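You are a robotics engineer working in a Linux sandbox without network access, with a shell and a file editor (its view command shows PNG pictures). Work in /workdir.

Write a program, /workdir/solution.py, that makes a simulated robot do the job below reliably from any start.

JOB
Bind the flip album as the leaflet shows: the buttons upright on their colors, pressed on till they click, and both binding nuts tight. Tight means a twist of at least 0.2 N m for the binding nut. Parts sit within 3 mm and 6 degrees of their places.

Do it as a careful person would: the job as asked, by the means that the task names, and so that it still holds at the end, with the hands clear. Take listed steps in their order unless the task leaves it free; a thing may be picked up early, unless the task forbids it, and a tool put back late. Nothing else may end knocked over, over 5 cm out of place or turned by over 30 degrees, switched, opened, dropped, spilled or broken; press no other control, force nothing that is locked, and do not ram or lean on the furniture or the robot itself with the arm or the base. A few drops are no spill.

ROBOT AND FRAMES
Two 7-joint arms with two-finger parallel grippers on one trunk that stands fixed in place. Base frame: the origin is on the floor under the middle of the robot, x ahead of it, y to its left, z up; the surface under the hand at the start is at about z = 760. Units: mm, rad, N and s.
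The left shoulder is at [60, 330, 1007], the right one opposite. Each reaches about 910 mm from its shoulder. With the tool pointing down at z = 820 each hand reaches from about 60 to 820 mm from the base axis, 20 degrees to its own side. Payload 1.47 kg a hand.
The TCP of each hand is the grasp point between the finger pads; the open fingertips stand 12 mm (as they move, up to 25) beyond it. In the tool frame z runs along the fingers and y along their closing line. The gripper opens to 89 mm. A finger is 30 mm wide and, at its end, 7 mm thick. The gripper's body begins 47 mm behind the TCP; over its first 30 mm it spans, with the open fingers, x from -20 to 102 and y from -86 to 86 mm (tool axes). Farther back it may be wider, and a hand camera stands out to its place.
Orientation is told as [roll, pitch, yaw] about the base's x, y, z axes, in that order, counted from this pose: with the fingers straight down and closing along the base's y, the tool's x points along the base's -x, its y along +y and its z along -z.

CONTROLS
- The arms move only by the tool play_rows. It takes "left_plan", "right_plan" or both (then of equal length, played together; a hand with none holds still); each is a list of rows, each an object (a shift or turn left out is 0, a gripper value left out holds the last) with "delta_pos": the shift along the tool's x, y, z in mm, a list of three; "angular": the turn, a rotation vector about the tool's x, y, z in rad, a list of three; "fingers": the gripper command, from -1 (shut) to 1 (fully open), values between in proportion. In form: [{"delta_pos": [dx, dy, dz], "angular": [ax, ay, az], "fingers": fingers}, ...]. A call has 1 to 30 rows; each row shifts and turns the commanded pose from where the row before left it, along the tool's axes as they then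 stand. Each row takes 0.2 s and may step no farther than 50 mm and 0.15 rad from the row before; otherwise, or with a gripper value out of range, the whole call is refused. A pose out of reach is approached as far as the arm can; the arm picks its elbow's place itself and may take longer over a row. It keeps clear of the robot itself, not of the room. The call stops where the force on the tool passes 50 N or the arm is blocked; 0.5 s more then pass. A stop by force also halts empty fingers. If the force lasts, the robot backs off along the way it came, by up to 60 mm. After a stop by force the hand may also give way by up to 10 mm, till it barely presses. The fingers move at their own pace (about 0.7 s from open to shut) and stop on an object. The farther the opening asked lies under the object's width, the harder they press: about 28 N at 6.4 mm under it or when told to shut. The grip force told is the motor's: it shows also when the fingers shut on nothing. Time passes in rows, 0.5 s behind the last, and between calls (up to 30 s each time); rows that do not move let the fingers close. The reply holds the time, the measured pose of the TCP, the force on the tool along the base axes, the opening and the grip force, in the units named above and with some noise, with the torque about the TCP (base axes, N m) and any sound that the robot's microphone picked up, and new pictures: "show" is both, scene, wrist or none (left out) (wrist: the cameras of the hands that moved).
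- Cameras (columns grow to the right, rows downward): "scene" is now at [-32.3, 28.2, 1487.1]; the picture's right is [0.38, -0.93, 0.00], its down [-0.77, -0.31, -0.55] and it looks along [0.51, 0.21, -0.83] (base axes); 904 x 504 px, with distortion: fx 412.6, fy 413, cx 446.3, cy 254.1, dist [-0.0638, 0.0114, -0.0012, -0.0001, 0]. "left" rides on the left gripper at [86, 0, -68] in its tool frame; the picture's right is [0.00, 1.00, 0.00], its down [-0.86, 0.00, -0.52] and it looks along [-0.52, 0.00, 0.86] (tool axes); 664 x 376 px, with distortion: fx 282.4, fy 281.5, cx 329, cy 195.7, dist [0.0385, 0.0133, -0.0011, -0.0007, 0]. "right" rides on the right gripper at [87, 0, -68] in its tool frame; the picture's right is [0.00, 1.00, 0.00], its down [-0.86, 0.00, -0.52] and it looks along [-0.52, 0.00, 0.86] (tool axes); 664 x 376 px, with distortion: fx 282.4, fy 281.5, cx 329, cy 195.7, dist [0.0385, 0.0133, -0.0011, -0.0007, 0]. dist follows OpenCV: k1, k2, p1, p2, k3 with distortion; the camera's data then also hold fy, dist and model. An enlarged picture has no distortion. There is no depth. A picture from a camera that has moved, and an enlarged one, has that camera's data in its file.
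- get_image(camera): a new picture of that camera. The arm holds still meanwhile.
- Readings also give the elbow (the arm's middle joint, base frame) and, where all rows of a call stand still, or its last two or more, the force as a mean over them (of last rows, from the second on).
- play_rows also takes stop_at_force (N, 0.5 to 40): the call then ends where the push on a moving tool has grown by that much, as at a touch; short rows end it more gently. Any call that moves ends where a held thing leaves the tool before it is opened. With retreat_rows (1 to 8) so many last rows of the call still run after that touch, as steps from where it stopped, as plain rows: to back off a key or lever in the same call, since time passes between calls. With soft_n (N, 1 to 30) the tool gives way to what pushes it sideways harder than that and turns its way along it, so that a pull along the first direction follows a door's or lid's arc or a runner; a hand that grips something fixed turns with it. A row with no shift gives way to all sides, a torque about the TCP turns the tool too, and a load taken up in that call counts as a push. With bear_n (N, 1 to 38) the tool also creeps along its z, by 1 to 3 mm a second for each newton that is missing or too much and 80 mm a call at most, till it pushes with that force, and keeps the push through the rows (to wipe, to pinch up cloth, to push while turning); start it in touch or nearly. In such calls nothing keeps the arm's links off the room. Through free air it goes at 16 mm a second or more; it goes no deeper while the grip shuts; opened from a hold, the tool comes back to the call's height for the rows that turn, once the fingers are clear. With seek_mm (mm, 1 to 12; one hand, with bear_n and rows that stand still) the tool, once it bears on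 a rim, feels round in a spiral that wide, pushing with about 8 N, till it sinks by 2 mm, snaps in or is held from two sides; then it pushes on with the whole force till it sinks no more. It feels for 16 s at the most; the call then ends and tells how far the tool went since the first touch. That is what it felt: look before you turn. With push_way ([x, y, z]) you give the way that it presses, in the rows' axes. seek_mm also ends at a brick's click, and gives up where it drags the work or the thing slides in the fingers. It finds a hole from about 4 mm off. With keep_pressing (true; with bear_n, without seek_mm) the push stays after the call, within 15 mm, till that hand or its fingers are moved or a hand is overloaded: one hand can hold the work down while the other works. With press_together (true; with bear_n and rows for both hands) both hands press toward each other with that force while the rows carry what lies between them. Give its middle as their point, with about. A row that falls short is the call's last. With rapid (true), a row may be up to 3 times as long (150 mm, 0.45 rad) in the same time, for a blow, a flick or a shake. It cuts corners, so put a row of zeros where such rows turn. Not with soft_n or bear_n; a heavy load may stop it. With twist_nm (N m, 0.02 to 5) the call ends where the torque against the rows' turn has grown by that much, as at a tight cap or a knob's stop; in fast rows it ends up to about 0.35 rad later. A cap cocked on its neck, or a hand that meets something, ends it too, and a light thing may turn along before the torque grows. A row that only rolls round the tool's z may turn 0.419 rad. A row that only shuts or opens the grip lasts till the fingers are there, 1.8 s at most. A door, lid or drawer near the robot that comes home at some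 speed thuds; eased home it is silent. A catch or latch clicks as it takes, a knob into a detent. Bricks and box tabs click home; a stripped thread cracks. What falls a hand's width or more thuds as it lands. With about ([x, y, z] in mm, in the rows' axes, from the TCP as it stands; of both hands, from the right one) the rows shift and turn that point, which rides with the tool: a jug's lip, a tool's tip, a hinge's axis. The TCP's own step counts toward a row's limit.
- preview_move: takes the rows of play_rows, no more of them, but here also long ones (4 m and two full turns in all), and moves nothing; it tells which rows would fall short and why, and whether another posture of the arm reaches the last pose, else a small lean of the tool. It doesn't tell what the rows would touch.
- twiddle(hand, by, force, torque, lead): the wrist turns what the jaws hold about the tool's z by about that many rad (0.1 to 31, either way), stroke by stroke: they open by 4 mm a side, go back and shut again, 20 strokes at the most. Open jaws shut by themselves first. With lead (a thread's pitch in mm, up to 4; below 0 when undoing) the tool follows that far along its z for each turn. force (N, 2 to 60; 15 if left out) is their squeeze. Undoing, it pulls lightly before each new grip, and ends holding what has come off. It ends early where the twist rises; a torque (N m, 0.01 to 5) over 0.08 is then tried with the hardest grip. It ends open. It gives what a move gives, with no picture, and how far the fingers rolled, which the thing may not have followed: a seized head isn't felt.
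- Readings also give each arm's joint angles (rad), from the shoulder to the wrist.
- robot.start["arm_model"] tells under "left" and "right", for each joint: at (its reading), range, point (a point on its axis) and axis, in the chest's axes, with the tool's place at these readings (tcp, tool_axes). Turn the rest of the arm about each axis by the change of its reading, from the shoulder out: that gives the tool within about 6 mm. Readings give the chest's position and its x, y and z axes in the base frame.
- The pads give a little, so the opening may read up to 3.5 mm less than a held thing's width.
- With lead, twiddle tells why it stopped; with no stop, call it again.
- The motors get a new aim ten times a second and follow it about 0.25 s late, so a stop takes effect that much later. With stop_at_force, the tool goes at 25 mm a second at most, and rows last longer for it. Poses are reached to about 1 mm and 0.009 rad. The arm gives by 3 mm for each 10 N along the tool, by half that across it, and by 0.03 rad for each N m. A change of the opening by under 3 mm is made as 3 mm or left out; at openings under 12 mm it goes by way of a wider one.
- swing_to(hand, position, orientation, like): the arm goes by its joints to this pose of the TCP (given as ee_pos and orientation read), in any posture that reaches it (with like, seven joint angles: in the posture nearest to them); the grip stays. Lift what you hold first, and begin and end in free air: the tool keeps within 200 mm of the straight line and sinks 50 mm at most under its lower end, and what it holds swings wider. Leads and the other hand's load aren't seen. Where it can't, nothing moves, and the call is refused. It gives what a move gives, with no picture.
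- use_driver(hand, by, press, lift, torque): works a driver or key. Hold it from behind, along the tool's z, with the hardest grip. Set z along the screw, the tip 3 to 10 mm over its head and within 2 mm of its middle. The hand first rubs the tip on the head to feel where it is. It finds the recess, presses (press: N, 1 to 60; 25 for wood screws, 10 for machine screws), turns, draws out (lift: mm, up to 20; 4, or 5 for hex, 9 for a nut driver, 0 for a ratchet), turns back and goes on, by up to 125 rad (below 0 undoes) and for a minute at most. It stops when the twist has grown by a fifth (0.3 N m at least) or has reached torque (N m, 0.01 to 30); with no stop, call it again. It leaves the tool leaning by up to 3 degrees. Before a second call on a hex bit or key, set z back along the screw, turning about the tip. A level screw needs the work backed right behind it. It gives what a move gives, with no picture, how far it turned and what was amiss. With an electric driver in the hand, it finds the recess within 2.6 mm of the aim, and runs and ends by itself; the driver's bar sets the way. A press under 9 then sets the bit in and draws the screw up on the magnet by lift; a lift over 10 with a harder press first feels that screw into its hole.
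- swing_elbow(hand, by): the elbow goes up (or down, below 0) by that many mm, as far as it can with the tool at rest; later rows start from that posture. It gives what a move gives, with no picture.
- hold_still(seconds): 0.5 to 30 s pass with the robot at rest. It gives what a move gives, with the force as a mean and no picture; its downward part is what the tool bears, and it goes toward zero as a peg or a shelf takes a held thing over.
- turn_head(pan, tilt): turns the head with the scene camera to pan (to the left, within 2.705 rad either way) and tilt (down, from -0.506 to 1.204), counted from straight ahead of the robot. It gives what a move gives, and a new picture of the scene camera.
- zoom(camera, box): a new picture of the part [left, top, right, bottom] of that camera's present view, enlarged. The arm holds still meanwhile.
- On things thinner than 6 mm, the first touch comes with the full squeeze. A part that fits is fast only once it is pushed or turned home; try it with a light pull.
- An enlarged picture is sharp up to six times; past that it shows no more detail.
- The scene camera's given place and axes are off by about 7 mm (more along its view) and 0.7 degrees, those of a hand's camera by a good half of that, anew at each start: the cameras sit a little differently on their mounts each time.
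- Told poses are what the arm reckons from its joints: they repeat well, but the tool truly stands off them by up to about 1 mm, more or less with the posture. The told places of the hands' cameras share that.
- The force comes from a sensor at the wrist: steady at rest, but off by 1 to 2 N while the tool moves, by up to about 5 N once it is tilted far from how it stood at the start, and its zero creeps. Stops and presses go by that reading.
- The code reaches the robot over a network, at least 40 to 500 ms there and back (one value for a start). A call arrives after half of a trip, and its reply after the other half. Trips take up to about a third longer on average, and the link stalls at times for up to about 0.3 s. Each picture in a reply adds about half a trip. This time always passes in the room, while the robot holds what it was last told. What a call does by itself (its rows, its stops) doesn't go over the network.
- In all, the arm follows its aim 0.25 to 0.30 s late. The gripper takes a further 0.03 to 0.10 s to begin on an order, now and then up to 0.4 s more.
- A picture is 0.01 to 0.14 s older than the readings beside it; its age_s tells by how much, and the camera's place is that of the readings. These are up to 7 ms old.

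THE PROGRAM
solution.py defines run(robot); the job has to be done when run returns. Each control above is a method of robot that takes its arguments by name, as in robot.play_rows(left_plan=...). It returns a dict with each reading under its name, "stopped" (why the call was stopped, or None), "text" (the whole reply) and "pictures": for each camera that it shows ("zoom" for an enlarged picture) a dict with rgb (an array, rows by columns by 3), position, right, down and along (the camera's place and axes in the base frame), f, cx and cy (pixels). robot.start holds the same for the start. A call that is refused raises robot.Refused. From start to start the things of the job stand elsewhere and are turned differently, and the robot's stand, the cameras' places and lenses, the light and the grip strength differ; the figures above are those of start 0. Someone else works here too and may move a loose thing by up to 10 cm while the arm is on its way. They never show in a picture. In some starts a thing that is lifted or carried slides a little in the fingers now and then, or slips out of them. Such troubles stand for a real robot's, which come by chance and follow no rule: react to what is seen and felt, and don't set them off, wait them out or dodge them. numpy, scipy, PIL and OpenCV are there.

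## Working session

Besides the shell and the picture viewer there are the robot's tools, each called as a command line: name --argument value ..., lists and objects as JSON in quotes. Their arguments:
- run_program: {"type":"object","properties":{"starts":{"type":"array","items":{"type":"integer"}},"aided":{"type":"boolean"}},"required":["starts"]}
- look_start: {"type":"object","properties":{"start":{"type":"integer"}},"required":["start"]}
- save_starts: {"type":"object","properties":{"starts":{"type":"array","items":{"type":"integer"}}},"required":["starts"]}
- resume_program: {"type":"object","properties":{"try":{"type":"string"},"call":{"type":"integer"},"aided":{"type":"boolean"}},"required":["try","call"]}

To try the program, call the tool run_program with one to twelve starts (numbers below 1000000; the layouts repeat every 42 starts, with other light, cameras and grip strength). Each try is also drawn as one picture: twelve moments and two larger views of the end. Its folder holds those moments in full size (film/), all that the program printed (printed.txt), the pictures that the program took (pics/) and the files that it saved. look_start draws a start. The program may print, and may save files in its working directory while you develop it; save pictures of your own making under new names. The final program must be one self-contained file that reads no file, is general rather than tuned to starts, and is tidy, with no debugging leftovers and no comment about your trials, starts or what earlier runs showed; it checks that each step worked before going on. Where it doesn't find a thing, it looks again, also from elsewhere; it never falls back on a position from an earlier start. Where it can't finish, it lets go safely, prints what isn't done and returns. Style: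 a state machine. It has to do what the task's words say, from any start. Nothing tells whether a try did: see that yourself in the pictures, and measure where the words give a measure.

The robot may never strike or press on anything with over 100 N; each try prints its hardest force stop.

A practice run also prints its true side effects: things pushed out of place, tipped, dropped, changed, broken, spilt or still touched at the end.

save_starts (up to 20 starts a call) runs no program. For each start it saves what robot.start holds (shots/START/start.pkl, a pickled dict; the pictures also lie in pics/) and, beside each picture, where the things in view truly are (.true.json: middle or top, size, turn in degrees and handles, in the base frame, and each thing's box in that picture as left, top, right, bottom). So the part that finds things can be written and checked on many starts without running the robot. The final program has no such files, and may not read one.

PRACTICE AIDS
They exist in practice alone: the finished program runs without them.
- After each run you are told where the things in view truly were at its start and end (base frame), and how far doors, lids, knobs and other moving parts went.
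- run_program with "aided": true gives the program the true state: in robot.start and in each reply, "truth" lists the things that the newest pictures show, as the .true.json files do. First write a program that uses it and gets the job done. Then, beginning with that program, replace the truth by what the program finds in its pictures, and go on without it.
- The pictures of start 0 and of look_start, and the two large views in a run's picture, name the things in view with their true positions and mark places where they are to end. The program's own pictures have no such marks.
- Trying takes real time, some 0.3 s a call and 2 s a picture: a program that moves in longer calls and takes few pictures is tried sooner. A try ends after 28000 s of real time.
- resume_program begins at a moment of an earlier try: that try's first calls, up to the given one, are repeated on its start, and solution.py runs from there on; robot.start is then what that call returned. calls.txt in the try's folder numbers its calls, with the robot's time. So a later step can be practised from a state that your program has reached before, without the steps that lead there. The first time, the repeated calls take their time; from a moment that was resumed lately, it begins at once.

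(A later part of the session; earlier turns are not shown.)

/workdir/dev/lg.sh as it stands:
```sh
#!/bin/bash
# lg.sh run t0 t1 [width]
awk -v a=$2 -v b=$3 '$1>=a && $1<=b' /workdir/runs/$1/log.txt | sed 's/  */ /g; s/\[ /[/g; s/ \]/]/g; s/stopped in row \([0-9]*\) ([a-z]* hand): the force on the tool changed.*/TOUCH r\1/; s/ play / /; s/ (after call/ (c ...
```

```bash
cd /workdir && dev/lg.sh 059_start129 837 1010 170 | head -90; grep -n "cat button" runs/059_start129/log.txt | head -12 | cut -c1-220
```

```text
 837.0 c396 l 3 [535.1 277. 888.1] [0. -0. 2.1] F [0.1 0.4 -0.1] w 70.0 0.0 
 837.0 measure#85 cat button 0.97 shift [-0.25 0.41 0.22] tilt 27 [547.64 259.93 773.6] yaw 65.6 lean [-0.2 27.1] | err [-0.64 -0.09 0.15] true yaw -27.0 tilt 27
 837.0 CHOOSE step 12 (c 397)
 837.0 plan cat button left DRAG gap 0 w 10.0 G [-6.47 13.92 25.] yaw -35.6 lean [-24.6 -11.4] tool [545.36 259.91 802.85] yaw 30.0 lean [0. -0.] goal [524.54 269.5 776.]
 837.0 DRAG step 12 (c 397)
 846.2 c398 l 14 [546.1 259.4 823.1] [0. 0. 0.52] F [0.4 -0.1 -0.2] w 10.0 0.1 q [0.3 0.3 -0.2 2.1 0.1 0.7 -2.5] 
 848.7 c399 l 8 3.0 [545.6 259.8 811.2] [0. 0. 0.52] F [0. 0.3 0.3] w 10.0 0.0 
 851.4 c400 l 8 3.0 [545.6 260.3 802.2] [-0.01 0. 0.52] F [0.3 0.2 -0.1] w 10.0 0.0 TOUCH r8
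 854.0 c401 l 9 [524.2 268.7 800.9] [-0.01 -0. 0.52] F [1.4 -0.9 4.6] w 10.4 0.5 
 855.6 c402 l 3 [522. 269.2 818.2] [-0. -0.01 0.52] F [0.6 0.2 -0.2] w 10.0 0.0 
 855.6 CHOOSE step 12 (c 402)
 855.6 plan cat button left BIND gap 12 w 22 G [2.99 -5.18 20.48] yaw 120.0 lean [-4. -2.3] tool [530.5 270.08 796.48] yaw -174.4 lean [0.4 -4.6] goal [411.83 216.71 830.
 855.6 LOOK step 12 (c 402)
 861.0 c403 l 22 [505.6 267.8 886.4] [0.01 -0. -3.04] F [0.3 0. 0.3] w 70.0 0.0 q [0.4 0. -0.3 2.2 0. 0.9 0.2] 
 861.0 measure#86 cat button 0.36 shift [15.77 -4.82 6.45] tilt 91 [544.81 266.86 777.36] yaw 26.0 lean [-39.9 81.9] | err [-3.69 2.67 8.45] true yaw -25.0 tilt 32
 866.7 c405 l 14 [527.4 250.5 886.4] [-0. -0. -1.47] F [0.1 0.5 0.2] w 70.0 0.2 q [0.5 0.1 -0.3 2.2 0.1 0.9 1.8] 
 866.7 measure#87 cat button 0.29 shift [15.12 -6.31 -0.74] tilt 53 [542.43 260.31 773.27] yaw -47.3 lean [38.3 36.7] | err [-4.33 1.19 1.26] true yaw -25.0 tilt 32
 866.7 !! SETBACK the cat button is not where it was seen
 866.7 RECOVER step 12 (c 406)
 866.7 SEARCH step 12 (c 406)
 870.8 c407 l 6 [485.1 249.1 956.3] [0. 0. -1.57] F [0.4 0.1 0.] w 70.0 0.1 
 870.8 sightings#88 2 of 2 missing []
 870.8 cat button 0.80 [121.79 32.11 8.47] yaw 69.1 lean [-1.6 32.2] tilt 32
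 870.8 cat button 0.70 [-8.99 -3.47 62.5] yaw 61.0 lean [-81.3 45.] tilt 93
 878.8 c409 l 6 [542.3 244.9 900.2] [-0. 0. -1.57] F [0.3 -0.1 0.4] w 70.0 0.0 
 878.8 measure#90 cat button 0.98 shift [2.38 -2.96 -10.3] tilt 32 [547.06 261.69 773.98] yaw 68.0 lean [0.3 32.5] | err [0.38 -0.28 0.76] true yaw -25.0 tilt 32
 878.8 CHOOSE step 12 (c 410)
 878.8 plan cat button left RELAY gap 6 w 22 G [0. 12.02 19.64] yaw 90.0 lean [-43. 0.] tool [548.21 266.06 796.56] yaw 162.3 lean [-14.5 -8.1] goal [505.57 169.81 776.] 
 878.8 PICK step 12 (c 410)
 886.6 c411 l 18 [519.3 266.4 826.5] [0.2 0.21 2.85] F [0.4 -0.2 -0.1] w 28.0 0.1 q [0.3 0.1 -0.2 2.4 0.6 0.5 -0.7] 
 893.5 c412 l 30 3.0 [539.2 264.4 820.3] [0.2 0.21 2.85] F [0. 0.1 -0.2] w 28.0 0.0 q [0.3 0.2 -0.2 2.3 0.6 0.5 -0.7] 
 900.3 c413 l 30 3.0 [559. 262.8 814.9] [0.2 0.21 2.85] F [0.4 -0.3 0.1] w 28.0 0.0 q [0.3 0.3 -0.2 2.2 0.6 0.6 -0.7] 
 901.4 c414 l 1 3.0 [559.9 263. 813.7] [0.2 0.21 2.85] F [0.5 -0.5 0.1] w 28.0 0.1 
 904.1 c415 l 9 3.0 [554.9 265.2 807.5] [0.2 0.21 2.85] F [0.2 0.1 -0.4] w 28.0 0.0 
 906.7 c416 l 8 3.0 [548. 265.4 796.9] [0.2 0.21 2.85] F [0.2 -0.2 0.1] w 28.0 0.1 
 908.0 c417 l 1 [549.3 266.2 801.7] [0.2 0.21 2.86] F [-1. 1. 8.3] w 12.4 0.9 
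 909.8 c418 l 1 [549.2 266.2 801.9] [0.2 0.21 2.86] F [0.2 -0.3 -0.4] w 28.0 0.2 
 909.8 !! SETBACK the fingers did not get hold of the cat button
 909.8 RECOVER step 12 (c 418)
 911.6 c419 l 4 [547.2 266.1 828.9] [0.2 0.21 2.86] F [-0.1 -0.1 -0.2] w 28.0 0.1 
 911.6 CHOOSE step 12 (c 419)
 911.6 plan cat button left RELAY gap 6 w 22 G [0. 12.02 19.64] yaw 90.0 lean [-43. 0.] tool [548.21 266.06 796.56] yaw 162.3 lean [-14.5 -8.1] goal [505.57 169.81 776.] 
 911.6 LOOK step 12 (c 419)
 915.1 c420 l 5 [525.1 268. 890.1] [0. 0.01 2.83] F [0.5 -0.1 0.] w 70.4 0.1 
 915.1 measure#91 cat button 0.98 shift [1.97 -1.89 -0.61] tilt 26 [548.51 259.84 773.66] yaw 67.8 lean [-0.2 25.6] | err [0.35 -0.17 0.15] true yaw -24.0 tilt 26
 915.1 CHOOSE step 12 (c 421)
 915.1 plan cat button left RELAY gap 6 w 22 G [5.7 9.88 18.61] yaw -120.0 lean [-22.3 12.9] tool [550.23 268.92 793.44] yaw -47.6 lean [-20.4 8.7] goal [505.57 169.81 77
 915.1 PICK step 12 (c 421)
 924.1 c422 l 24 [520.7 268.7 831.5] [-0.35 -0.15 -0.8] F [0.1 0.2 -0.1] w 28.4 0.1 q [0.4 0.3 -0.4 2.1 0.6 1. 1.9] 
 931.1 c423 l 30 3.0 [541.2 269.4 821.9] [-0.35 -0.15 -0.8] F [0.2 0.2 -0.2] w 28.4 0.1 q [0.4 0.4 -0.4 2. 0.6 1. 1.9] 
 938.0 c424 l 30 3.0 [561.4 269.5 810.9] [-0.35 -0.15 -0.8] F [0.1 0.1 -0.3] w 28.4 0.0 q [0.4 0.5 -0.4 1.9 0.6 1.1 1.9] 
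 939.2 c425 l 2 3.0 [562.2 269.6 811.2] [-0.35 -0.15 -0.8] F [0.4 0.1 0.] w 28.4 0.0 
 942.0 c426 l 9 3.0 [555.1 268.4 803.6] [-0.35 -0.15 -0.8] F [0. 0.5 -0.8] w 28.4 0.1 
 944.7 c427 l 9 3.0 [550.2 269.2 792.3] [-0.35 -0.15 -0.8] F [-0.3 0.1 0.4] w 28.4 0.1 TOUCH r9
 946.0 c428 l 1 [550.2 269.2 792.2] [-0.35 -0.15 -0.8] F [0.2 0.1 -0.3] w 22.4 22.0 
 947.4 c429 l 2 [555.6 269.6 802.5] [-0.35 -0.15 -0.8] F [-0.3 -0.1 -0.5] w 22.4 21.9 
 947.4 CARRY step 12 (c 429)
 950.7 c430 l 12 [497.7 179.5 821.5] [0.01 -0.46 -2.09] F [-0.3 0.6 -0.3] w 22.4 21.7 q [0.3 0.3 -0.2 2.1 0.6 1. 0.8] 
 950.7 SET_DOWN step 12 (c 430)
 953.6 c431 l 10 3.0 [511.2 180.2 802.1] [-0. -0.45 -2.1] F [0. 0.4 0.] w 22.4 21.2 
 956.1 c432 l 8 3.0 [510.7 179.5 795.3] [0. -0.45 -2.1] F [0. 0.2 0.4] w 22.4 21.3 TOUCH r8
 957.4 c433 l 1 [510.6 179.5 795.3] [0. -0.45 -2.09] F [0. 0.4 -0.4] w 26.0 0.0 
 959.2 c434 l 4 [510.6 180.1 824.2] [0. -0.45 -2.09] F [-0.4 0.6 -0.2] w 26.0 0.0 
 959.2 CHOOSE step 12 (c 434)
 959.2 plan cat button left BIND gap 12 w 22 G [2.07 -7.73 16.92] yaw -75.0 lean [0. 0.] tool [507.67 162.09 792.92] yaw -74.8 lean [0. 0.] goal [411.83 216.71 830.6] yaw
 959.2 LOOK step 12 (c 434)
 962.4 c435 l 11 [510.5 150.4 886.4] [0. 0. -1.31] F [0.2 0.2 -0.2] w 70.0 0.1 q [0.6 0.2 -0.3 2.1 0. 0.9 2.2] 
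 962.4 measure#92 cat button 0.95 shift [0.59 -0.19 -0.11] tilt 0 [506.15 169.59 775.89] yaw 1.1 lean [0.3 -0.1] | err [0.15 -0.38 -0.11] true yaw -89.0 tilt 0
 962.4 CHOOSE step 12 (c 436)
 962.4 plan cat button left BIND gap 12 w 22 G [0. 0. 19.92] yaw 90.0 lean [0. 0.] tool [506.13 169.66 796.02] yaw 91.1 lean [0. 0.] goal [411.83 216.71 830.6] yaw -0.0 l
 962.4 PICK step 12 (c 436)
 970.5 c437 l 27 [506.6 170.5 850.3] [-0. 0. 1.59] F [0.3 0.5 0.] w 34.0 0.1 q [0.3 0.2 0. 2.2 -0. 0.8 -1.2] 
 973.0 c438 l 8 3.0 [506.5 170. 818.1] [-0. 0. 1.59] F [0.5 0.4 0.1] w 34.0 0.0 
 975.6 c439 l 8 3.0 [506.4 170.1 807.5] [-0. 0. 1.59] F [-0.3 0.4 -0.1] w 34.0 0.1 
 978.7 c440 l 9 3.0 [506.7 170.1 795.8] [0.01 -0. 1.59] F [0. 0. 0.1] w 34.0 0.0 
 980.2 c441 l 1 [506.8 170.6 795.9] [0.01 -0. 1.59] F [0. -0.1 -0.1] w 22.0 22.2 
 981.6 c442 l 3 [506.7 170.2 807.7] [0.01 -0. 1.59] F [0.2 0.8 0.1] w 22.0 22.0 
 981.6 CARRY step 12 (c 442)
 984.4 c443 l 9 [412.2 241.9 874.2] [0. 0. 1.57] F [0.5 0.2 -0.1] w 22.0 22.3 
 984.4 ALIGN step 12 (c 443)
 984.4 measure#93 cat button 0.76 shift [-0.05 0.89 0.07] turn [-0.53 -0.16 -0.09] [412.14 241.73 854.3] yaw -0.5 lean [-0.8 -0.6] | err [0.19 -0.33 0.3] true yaw -91.0 t
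 984.4 mark#94 0.92 shift [-0.47 -0.15 0.72]
 984.4 album shift [-0.47 -0.15 0.72] [424.36 230.56 781.52] yaw -0.0 lean [0. 0.]
 984.4 INSERT step 12 (c 445)
 989.1 c446 l 3 [411.7 216.9 874.] [0.01 -0.02 1.57] F [0.5 0.8 0.3] w 22.0 21.8 
 991.8 c447 l 9 3.0 [411.6 216.6 861.8] [0.01 -0.02 1.57] F [0.2 0.3 0.] w 22.0 22.1 
 993.9 c448 l 6 3.0 [411.6 216.8 857.7] [0.01 -0.01 1.57] F [0.5 0.3 0.] w 22.0 22.0 
 996.6 c449 l 9 3.0 [411.7 217.2 851.7] [0.01 -0.01 1.57] F [0.2 0.5 2.3] w 22.0 21.6 
 996.6 PRESS step 12 (c 449)
 996.6 measure#95 cat button 0.81 shift [0.02 -0.2 0.22] turn [0.11 0.31 0.01] [411.46 217.1 832.02] yaw 0.0 lean [0.2 0.3] | err [0.43 0.12 0.02] true yaw -90.0 tilt 1
8:    9.9        cat button 0.86 [127.63  21.91   3.03] yaw 78.3 lean [ 0.1 21.3] tilt 21
465:  608.8    plan cat button left RELAY gap 6 w 22 G [-1.82  3.15 20.92] yaw -60.0 lean [-22.3 -12.9] tool [554.09 249.45 793.68] yaw 17.0 lean [ 7.9 -3.3] goal [505.57 169.81 776.  ] yaw 150.2 lean [0. 0.] cpu 1.5
468:  614.2    measure#66 cat button 0.98 shift [ 0.01 -0.09  0.96] tilt 22 [549.77 250.51 773.87] yaw 78.2 lean [-0.  21.9] | err [-0.1   0.5   1.23] true yaw -13.0 tilt 22
470:  614.2    plan cat button left DRAG gap 0 w 10.0 G [ 4.13 21.66 22.87] yaw -18.2 lean [-21.5  -4.5] tool [539.85 259.11 801.89] yaw 60.0 lean [-0.  0.] goal [525.45 275.38 776.  ] yaw 78.2 lean [0. 0.] cpu 4.2
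478:  633.5    plan cat button left BIND gap 12 w 22 G [ 2.99 -5.18 20.48] yaw -60.0 lean [-4.  -2.3] tool [531.13 277.25 796.48] yaw 18.2 lean [ 1.4 -4.4] goal [411.83 216.71 831.46] yaw -0.0 lean [0. 0.] cpu 0.1
481:  635.7    measure#67 cat button 0.31 shift [-0.49 -5.6  20.23] tilt 69 [529.62 269.71 793.05] yaw -1.7 lean [ 1.  68.7] | err [-21.04  16.78  22.23] true yaw -18.0 tilt 26
483:  641.1    measure#68 cat button 0.37 shift [10.03  2.03  7.27] tilt 89 [530.48 277.41 778.33] yaw 180.0 lean [ -0.  -89.4] | err [-10.52  24.41   9.27] true yaw -18.0 tilt 26
484:  641.1 !! SETBACK the cat button is not where it was seen
489:  648.7        cat button 0.97 [122.96  22.83   6.69] yaw 73.5 lean [ 0.1 26.5] tilt 26
490:  648.7        cat button 0.70 [-9.35 -3.23 61.7 ] yaw 64.5 lean [-85.7  41. ] tilt 95
492:  656.0    measure#71 cat button 0.95 shift [-0.23 -0.52  0.21] tilt 26 [547.86 252.43 773.36] yaw 73.7 lean [ 0.1 26.2] | err [-0.35 -0.56 -0.12] true yaw -18.0 tilt 26
494:  656.0    plan cat button left DRAG gap 0 w 10.0 G [-4.07 14.17 25.  ] yaw -43.7 lean [-25.2  -7.2] tool [545.65 252.43 802.29] yaw 30.0 lean [-0.  0.] goal [523.11 277.17 776.  ] yaw 73.7 lean [0. 0.] cpu 6.2
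```

```bash
cd /workdir && cat src/60_plan.py; ls runs/059_start129 runs/059_start129/pics | head -40
```

```text
# ---------------------------------------------------------------- planning

Grasp = namedtuple('Grasp', 'hand tool width gap')    # the tool's pose is in the part's frame
Plan = namedtuple('Plan', 'part grasp goal way')      # the way is 'bind', 'relay' or 'drag'
APPROACHES = ((12, 3, 0.0), (6, 1, 1.5))              # the opening over the width, the room round it, a penalty


@lru_cache(None)
def grips(kind):
    """All ways to hold a kind of part: the tool's poses in the part's frame, the widths and the penalties."""
    ways = []
    for hold in kind.holds:
        for turn, pitch, depth, offset in product(hold.headings, hold.pitches, hold.depths, hold.offsets):
            on_pad = np.clip(offset, -12, 12)
            tool = pose((offset - on_pad, 0, 0), (0, pitch, 0)) @ level(on_pad, 0, depth - fingertip(hold.width))
            tool = level(*hold.centre, turn) @ DOWN @ tool
            if hold.centre[2] > 0:  # on a sheet's relief the fingertips stay over the sheet
                tool = raised(tool, max(0, 0.5 - moved(tool, gripper_body(hold.width, hold.width))[:, 2].min()))
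            cost = hold.cost + 1.5 * abs(pitch - hold.pitches[0]) + 0.3 * (hold.depths[0] - depth) + abs(offset) / 16
            ways.append((tool, hold.width, cost))
    return [np.array(column) for column in zip(*ways)]


def laid_down(kind, grasp):
    """The most upright pose in which a part can be set down with this grasp, counted from the ground."""
    pitch = np.arctan2(grasp.tool[2, 0], -grasp.tool[2, 2])
    tilt = max(0.0, abs(pitch) - MOST_LEAN)
    if tilt > kind.rights_itself:
        tilt = np.ceil(tilt / (np.pi / 2)) * np.pi / 2
    T = pose(turn=-np.sign(pitch) * tilt * grasp.tool[:3, 1])
    return shifted(T, -np.array([*at_rest(kind, T)[:2, 3], moved(T, kind.body)[:, 2].min()]))


def at_rest(kind, T):
    """The pose of a part that is let go at T."""
    body = moved(T, kind.body)
    return turned(T, body[body[:, 2].argmin()], -lean_of(T)) if tilt_of(T) < kind.rights_itself else T


def drop(kind, grasp):
    """How far over the ground the part may be when it is set down with this grasp; the gripper gets there first."""
    body = gripper_body(grasp.width, grasp.width + RELEASE)
    return max(MOST_DROP, 0.1 - moved(laid_down(kind, grasp) @ grasp.tool, body)[:, 2].min())


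class Planner:
    """Finds ways to move one part. The first of the hands is preferred; so are closing lines other than
    the shunned ones, and fingers that keep away from what stands behind the board."""

    def __init__(self, bench, hands, shunned, part, ignoring=()):
        self.bench, self.hands, self.shunned, self.part = bench, hands, shunned, part
        self.relief = bench.relief(without=[part, *ignoring])

    def room(self, grasp, T, gap, margin):
        """How far the gripper stays over everything when it holds the part at T."""
        tool = T @ grasp.tool
        if not (grasp.hand.reaches(tool) and grasp.hand.reaches(raised(tool, 60))):
            return -np.inf
        return self.relief.room(moved(tool, gripper_body(grasp.width, grasp.width + gap)), margin)

    def grasps(self, T, makeshift, most_pitch=np.inf):
        """The proper or the makeshift grasps by which the part can be picked up at T, best first."""
        tools, widths, costs = grips(self.part.kind)
        placed = T @ tools
        usable = np.flatnonzero(((costs >= MAKESHIFT) == makeshift) & (tool_tilt(tools) <= most_pitch + 0.001)
                                & (tool_tilt(placed) <= MOST_TOOL_TILT))
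        costs = costs + 2.5 * tool_tilt(placed) + sum(1.5 * (np.abs(placed[:, :3, 1] @ line) > 0.9) for line in self.shunned)
        fingers = np.linalg.inv(self.bench.board)[0] @ placed
        behind = fingers[:, 3] + 15 * np.abs(fingers[:, 0]) + (widths / 2 + 20) * np.abs(fingers[:, 1]) - BOARD_HALF[0] - 20
        costs += (0.03 + 0.15 * len(self.shunned)) * np.maximum(0, behind)
        totals = costs[usable, None, None] + np.array([0, 0.5])[:, None] + [cost for _, _, cost in APPROACHES]
        for k, hand, approach in zip(*np.unravel_index(np.argsort(totals, axis=None, kind='stable'), totals.shape)):
            gap, margin, _ = APPROACHES[approach]
            grasp = Grasp(self.hands[hand], tools[usable[k]], widths[usable[k]], gap)
            if self.room(grasp, T, gap, margin) >= 0.2:
                yield grasp

    def fits(self, grasp, seat):
        """Whether the part, held like that, can be brought to this pose in the album."""
        kind = self.part.kind
        return self.room(grasp, seat, 1, kind.seat_margin) >= -kind.seat_drop

    def direct(self, T, makeshift=False):
        """A plan that takes the part from T straight into the album."""
        kind = self.part.kind
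        seats = [self.bench.seat().pose @ level(0, 0, 0, turn) for turn in kind.seat_turns]
        for grasp in self.grasps(T, makeshift, kind.seat_tilt):
            best_roll = MAX_ROLL if kind is NUT else grasp.hand.roll(T @ grasp.tool) / 2
            for seat in sorted(seats, key=lambda seat: abs(grasp.hand.roll(seat @ grasp.tool) - best_roll)):
                if self.fits(grasp, seat):
                    return Plan(self.part, grasp, seat, 'bind')
        return None

    def free_spots(self, perched):
        """Level poses with room for the part, on the bare board or perched on the spacers' rails: the roomy ones
        first, and of those the ones near the album. Failing those, a sheet may go onto a riser."""
        kind, board = self.part.kind, self.bench.board
        body, spots = kind.body[::23] + kind.depth * UP, []
        tops = [(riser.kind, raised(np.linalg.inv(board) @ riser.pose, -riser.kind.depth)) for riser in self.bench.risers]
        places = [*lattice(span(-90, 90, 10), span(-360, 360, 15), [0]),
                  *(top[:3, 3] for other, top in tops if kind in SHEETS and other in SHEETS)]
        if perched:
            places = [moved(top, (0, side * RAIL_Y, 0)) for other, top in tops if other is SPACER for side in (-1, 1)]
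        for x, y, z in places:
            for turn in ALL_ROUND[::2]:
                spot = level(x, y, z, turn)
                if np.all(np.abs(moved(spot, body)[:, :2]) < np.array(BOARD_HALF) - 20):
                    margins = [m for m in (8, 20, 30) if self.relief.room(moved(board @ spot, body), m) > -0.5]
                    if margins:
                        spots.append((np.hypot(x, y) - 6 * margins[-1] + 100 * z, board @ spot))
                    elif kind.round:
                        break
        return [spot for _, spot in sorted(spots, key=lambda spot: spot[0])]

    def leads_on(self, T):
        """Whether the part can be bound from T or, if it is overturned there, be turned on."""
        T = at_rest(self.part.kind, T)
        if tilt_of(T) > MOST_TOOL_TILT:
            return any(self.grasps(T, False))
        return self.direct(T) or self.part.kind.depth < 4 and self.direct(T, True)

    def relay(self, grasps, onward=True, far_from=()):
        """A plan that sets the part down on a free spot far from these parts; with onward, on one from where
        the job goes on."""
        kind, held, verdicts = self.part.kind, self.part not in self.bench.loose, {}
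        drops = sorted(((drop(kind, grasp), grasp) for grasp in islice(grasps, 400)), key=lambda pair: pair[0])
        drops = [pair for pair in drops[:12] if pair[0] <= (RIGHTING_DROP if kind.round or held else MOST_DROP)]
        if not drops:
            return None
        perched = onward and kind is WASHER and tilt_of(laid_down(kind, drops[0][1])) > 3  # for the fingers to get under it
        spots = [T for T in self.free_spots(perched) if all(apart(T, part.pose) > 150 for part in far_from)]
        for height, grasp in drops:
            for T in spots @ laid_down(kind, grasp) if spots else ():
                room = self.room(grasp, T, RELEASE, 4) if grasp.hand.at_ease(T @ grasp.tool) else -np.inf
                key = T.round(1).tobytes()
                if room >= -height:
                    if onward and key not in verdicts and len(verdicts) < 40:
                        verdicts[key] = self.leads_on(T)
                    if not onward or verdicts.get(key):
                        return Plan(self.part, grasp, raised(T, max(0, -room)), 'relay')
        return None

    def drag(self):
        """A plan that drags the part, with the fingertips on its top, to a bare spot where it can be picked up."""
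        kind, T, tips = self.part.kind, self.part.pose, gripper_body(TIP_OPENING, TIP_OPENING)
        lying = T if tilt_of(T) > (MOST_TOOL_TILT if kind.round else np.pi / 2) else levelled(T)
        lying = raised(lying, BOARD_Z - moved(lying, kind.body)[:, 2].min())
        surface = Relief(self.bench.board, np.inf, self.part.body)
        tools = [tool_at(self.part.middle + aside, turn)
                 for aside, turn in product(ring(0, 1) + ring(6, 8) + ring(12, 8), ALL_ROUND)]
        tools = [raised(tool, -surface.room(moved(tool, tips))) for tool in tools]
        tools = [tool for tool in tools if self.relief.room(moved(tool, tips), 1) > 1]
        for distance, direction in product(span(15, 125, 10), ring(1, 16) if tools else ()):
            shifts, goal = span(4, distance, 4)[:, None, None] * direction, shifted(lying, distance * direction)
            if (abs(self.relief.room(moved(goal, kind.body[::5]))) < 0.5 and self.relief.room(self.part.body[::5] + shifts).min() > -2.5
                    and (self.direct(goal) or any(self.relay(self.grasps(goal, way), False) for way in {False, kind.depth < 4}))):
                for tool, hand in product(tools, self.hands):
                    if (hand.reaches(tool) and hand.reaches(shifted(tool, distance * direction + 60 * UP))
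                            and self.relief.room(moved(tool, tips) + shifts, 1).min() > 1):
                        return Plan(self.part, Grasp(hand, np.linalg.inv(T) @ tool, TIP_OPENING, 0), goal, 'drag')
        return None


def viewpoints(hand, relief, target, first_heading, distance):
    """Poses from which a hand's camera has a clear view of a point, best first."""
    outward = np.cross((0, 0, 1), hand.shoulder - target)
    for tilt, turn in product((0, 0.2, 0.4, 0.6), sorted(wrapped(ALL_ROUND), key=abs)):
        tool = tool_at(target, first_heading + turn, tilt * outward / np.linalg.norm(outward)) @ level(-20, 0, -distance)
        sight = np.linspace(target, (tool @ hand.mount)[:3, 3], 80)[6:]
        if (hand.reaches(tool) and relief.room(sight, 3) > 0
                and relief.room(moved(tool, gripper_body(LOOKING_OPENING, LOOKING_OPENING)), 8) >= CLEARANCE):
            yield tool


runs/059_start129:
calls.txt
film
film.png
log.txt
pics
printed.txt
solution.py
views.pkl

runs/059_start129/pics:
000_left.json
000_left.png
000_right.json
000_right.png
000_scene.json
000_scene.png
006_scene.json
006_scene.png
007_zoom.json
007_zoom.png
008_zoom.json
008_zoom.png
009_zoom.json
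009_zoom.png
010_zoom.json
010_zoom.png
014_zoom.json
014_zoom.png
016_zoom.json
016_zoom.png
019_zoom.json
019_zoom.png
021_zoom.json
021_zoom.png
024_zoom.json
024_zoom.png
035_zoom.json
035_zoom.png
036_zoom.json
```

```bash
cd /workdir && cat src/00_head.py && cat dev/sv.py && cat runs/059_start129/printed.txt && head -30 runs/059_start129/log.txt | cut -c1-200
```

```text
"""Binds the flip album as its leaflet shows.

The head camera finds the board and the parts on and round it. Each part is then measured with a hand
camera, picked up, measured again in the fingers, and put in its place under force control; a look at
the album confirms each step. A part that lies badly or out of the placing hand's reach is first set
down on a free spot of the board. Units: mm, rad, N and N m; poses are 4 x 4 matrices in the base frame.
"""
from collections import Counter, namedtuple
from contextlib import suppress
from functools import lru_cache
from itertools import combinations, islice, product

import cv2
import numpy as np
from scipy.ndimage import maximum_filter1d
from scipy.spatial import cKDTree
from scipy.spatial.transform import Rotation

# The workplace
TABLE_Z = 760.0
BOARD_HALF = (114.4, 405.0)
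BOARD_DEPTH = 6.0
BOARD_Z = TABLE_Z + BOARD_DEPTH
RISER_Z = BOARD_Z + 9           # pages, spacers and washers are laid out on risers
RAIL_Y = 30.0                   # those of the spacers are two rails, this far to either side
CLUTTER_Z = TABLE_Z + 11        # the top of the flat things that lie on the table
WALL_X = BOARD_HALF[0] + 40     # this far behind the board's middle things stand that lean away from it
WALL_SLOPE, WALL_GAPS = 0.3, 40.0  # and between them there are gaps that deep

# The album, whose frame lies in the middle of the back cover's top face, with x toward the posts
ALBUM_Z = BOARD_Z + 14.8
POST_X, POST_Y, POST_HEIGHT = 20.0, 40.0, 53.1
PEG_X, PEG_HEIGHT, FIELD_RADIUS = -13.0, 4.4, 12.42
THREAD_PITCH, THREAD_LENGTH, NUT_TEETH = 1.0, 8.8, 24
NUT_ENTRY = 2.6                 # how far a nut slides over its post before the thread begins
NUT_RUN = 18.0                  # how far a nut is run down at a time
NUT_TWIST, LEAST_TWIST = 0.28, 0.23  # the twist that a nut is given, and the least that counts as tight

# The robot
SHOULDER = np.array([60.0, 330.0, 1007.0])
WRIST_LENGTH, SHOULDER_OFFSET = 247.0, 76.0
FOLDED_LENGTH, ARM_LENGTH = 250.0, 630.0  # from the shoulder to the wrist
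MAX_ROLL = 2.7                  # of the last joint, either way
LOW_ELBOW = -0.7                # the second joint's angle under which reaching out would wind the shoulder round
POSTURE = (0.0, -0.7, -0.45, 2.18, -0.3, 1.5)  # of the first six joints at rest
GIVE = 0.5                      # of the arm along the tool, in mm for each N
FULL_OPENING, LOOKING_OPENING, TIP_OPENING = 89.0, 70.0, 10.0
CAMERA_PLACE, CAMERA_TILT = (86.5, 0, -67.5), 0.544
UP = np.array([0.0, 0.0, 1.0])
DOWN = np.diag([-1.0, 1.0, -1.0, 1.0])
PARK = np.array([330.0, 540.0, 1060.0])

# Handling
SQUEEZE, RELEASE = 7.0, 4.0     # the opening asked under a part's width to hold it, and over it to let go
CLEARANCE = 10.0                # over everything on the way
LOWEST_TRAVEL = BOARD_Z + 26
MOST_TOOL_TILT, MOST_LEAN = 0.8, 1.25  # as it picks a part up, and as it sets one down
MOST_DROP, RIGHTING_DROP = 3.0, 20.0   # how far over the ground it lets go of a part, and of an overturned one
MOST_SKEW = 0.04                # of a button that counts as upright
TOUCH, PUSH, PRESS = 3.0, 8.0, 28.0
MAKESHIFT = 10                  # the penalty of a hold that is only used when there is no other way
MAX_SETBACKS, MAX_RELAYS = 14, 10      # in one step of the leaflet

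# Pictures
FAINTEST_EDGE, FAIR_EDGE, CLEAR_EDGE = 0.8, 3.0, 5.0


class Setback(Exception):
    """Something went otherwise than planned."""


class OutOfSight(Setback):
    """No hand camera can be brought to a place."""


"""sv.py run ids... : draw kept views"""
from lib import *
KINDS={k.name:k for k in [BACK_COVER,*SHEETS,*BUTTONS,SPACER,WASHER,NUT]}
def views(run): return pickle.load(open(f'/workdir/runs/{run}/views.pkl','rb'))
def mk(d):
    v=View.__new__(View); v.rgb=cv2.imdecode(d['jpg'],1); v.hidden=cv2.imdecode(d['hidden'],0); v.camera=d['camera']; v.f=d['f']; v.centre=d['centre']
    v.size=np.array(v.rgb.shape[1::-1]); v.tone=toned(v.rgb,1.0); return v
def bench_of(d):
    b=Bench(levelled(d['album'],BOARD_Z)); b.album=d['album']; b.done=d['done']; return b
def picture(d,T=None):
    v=mk(d); T=d['T'][1] if T is None else T
    if d['tag']=='mark': im=draw(v,T,lambda _,e:globals()[d['kind']](e))
    elif d['kind']=='chart': im=(255*(v.rgb/255.)**0.7).astype(np.uint8)
    else: im=draw(v,T,lambda _,e:(KINDS[d['kind']].shape if tilt_of(T)>0.7 and KINDS[d['kind']].topples else KINDS[d['kind']].outline)(e))
    im[(v.hidden>0)&(cv2.erode(v.hidden,np.ones((3,3)))==0)]=(255,0,255)
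    return im
if __name__=='__main__':
    ims=[]
    for a in sys.argv[1:]:
        if '_' in a: V=views(a)
        else: ims.append(picture(V[int(a)]))
    grid(ims,2)
The album is bound.
    0.0 SURVEY step -1 (after call 0)
    3.4       c1 play l 13  [ 329.9  540.7 1060.9] [ 0.01 -0.    1.8 ] F [ 0.3 -0.2 -0.3] w 88.8 0.1  q [ 0.4 -0.7 -0.8  2.2 -0.5  1.5 -1.5]   
    5.1       c2 swin l 0  [ 330.4  540.1 1059.9] [0.  0.  1.8] F [ 0.3  0.3 -0.5] w 88.8 0.1     
    8.8       c3 play r 13  [ 328.9 -540.4 1060.8] [ 0.    0.   -1.81] F [-0.1  0.  -0.1] w 88.8 0.0  q [-0.1 -0.5 -0.4  2.2 -0.2  1.4 -1.8]   
    9.9       c4 swin r 0  [ 330.3 -539.4 1059.9] [ 0.   0.  -1.8] F [-0.1  0.2 -0.2] w 88.8 0.0     
    9.9    sightings#0 18 of 18 missing []
    9.9        pumpkin button 0.99 [  43.2  -136.79    8.64] yaw -41.1 lean [-1.5  1. ] tilt 2
    9.9        cat button 0.86 [127.63  21.91   3.03] yaw 78.3 lean [ 0.1 21.3] tilt 21
    9.9        nut 0.78 [81.33 -0.26 19.09] yaw -3.8 lean [0.5 0.4] tilt 1
    9.9        bat button 0.84 [81.25 41.55  8.62] yaw 146.9 lean [0.3 2.1] tilt 2
    9.9        nut 0.77 [123.78 137.54  12.72] yaw -5.9 lean [2.3 0.5] tilt 2
    9.9        washer 0.70 [-75.23 -27.43   3.3 ] yaw 0.0 lean [-3.5 -1.6] tilt 4
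    9.9        washer 0.67 [-74.75  33.73   2.27] yaw 0.1 lean [-2.5 -1.8] tilt 3
    9.9        ghost button 0.70 [ 105.94 -143.23    9.2 ] yaw -177.1 lean [   5.4 -101.2] tilt 101
    9.9 REGISTER step 0 (after call 9)
   30.0       c10 play l 17  [390.6 232.6 896.5] [-0.    0.    1.57] F [0.2 0.3 0.2] w 88.8 0.0  q [ 0.3 -0.3 -0.   2.6 -0.   0.9 -1.3]   
   31.0       c11 play l 1  [390.6 233.1 896.7] [-0.    0.    1.57] F [0.3 0.3 0. ] w 88.8 0.1     
   33.0       c13 play l 1  [390.6 233.1 896.7] [-0.    0.    1.57] F [0.2 0.3 0.1] w 50.0 0.1     
   35.0       c15 play l 1  [390.6 233.1 896.7] [-0.    0.    1.57] F [0.3 0.3 0. ] w 20.0 0.0     
   37.3       c17 play l 4  [420.5 252.8 917.3] [-0.    0.    1.57] F [-0.3  0.2 -0.2] w 70.0 0.1     
   37.3    measure#4 back cover 0.81 shift [ 5.14 -3.35  1.1 ] turn [ 0.85 -0.72  0.5 ] [425.31 229.19 781.9 ] yaw 0.2 lean [ 0.9 -0.7] 
   37.3 CHOOSE step 0 (after call 18)
   37.3    plan spacer left BIND gap 12 w 14 G [ 0.    0.   19.32] yaw 90.0 lean [0. 0.] tool [426.61 -90.41 800.32] yaw 88.1 lean [0. 0.] goal [445.35 229.59 786.8 ] yaw 0.2 lean [0. 0.] cpu 0.1
   37.3 LOOK step 0 (after call 18)
   42.0       c19 play l 15  [428.  -70.4 891.2] [0.   0.   1.54] F [0.2 0.  0. ] w 70.0 0.1  q [ 0.6  0.3  0.3  1.9 -0.1  1.  -0.7]   
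   42.0    measure#5 spacer 0.88 shift [-1.88 -0.16 -0.35] tilt 0 [424.73 -90.55 780.65] yaw -0.0 lean [-0.4  0. ] | err [-0.27 -0.57 -0.35] true yaw -90.0 tilt 0
   42.0 CHOOSE step 0 (after call 20)
   42.0    plan spacer left BIND gap 12 w 14 G [ 0.    0.   19.32] yaw 90.0 lean [0. 0.] tool [424.73 -90.67 800.32] yaw 90.0 lean [0. 0.] goal [445.35 229.59 786.8 ] yaw 0.2 lean [0. 0.] cpu 0.1
   42.0 PICK step 0 (after call 20)
   45.1       c21 play l 5  [425.3 -90.1 829.3] [ 0.01 -0.01  1.56] F [0.  0.5 0.1] w 26.4 0.1     
```

```bash
cd /workdir/dev && python sv.py 059_start129 66 71 76 91
```

```text
(no output)
```

View /workdir/dev/pics/m.png

```text
The path /workdir/dev/pics/m.png does not exist. Please provide a valid path.
```

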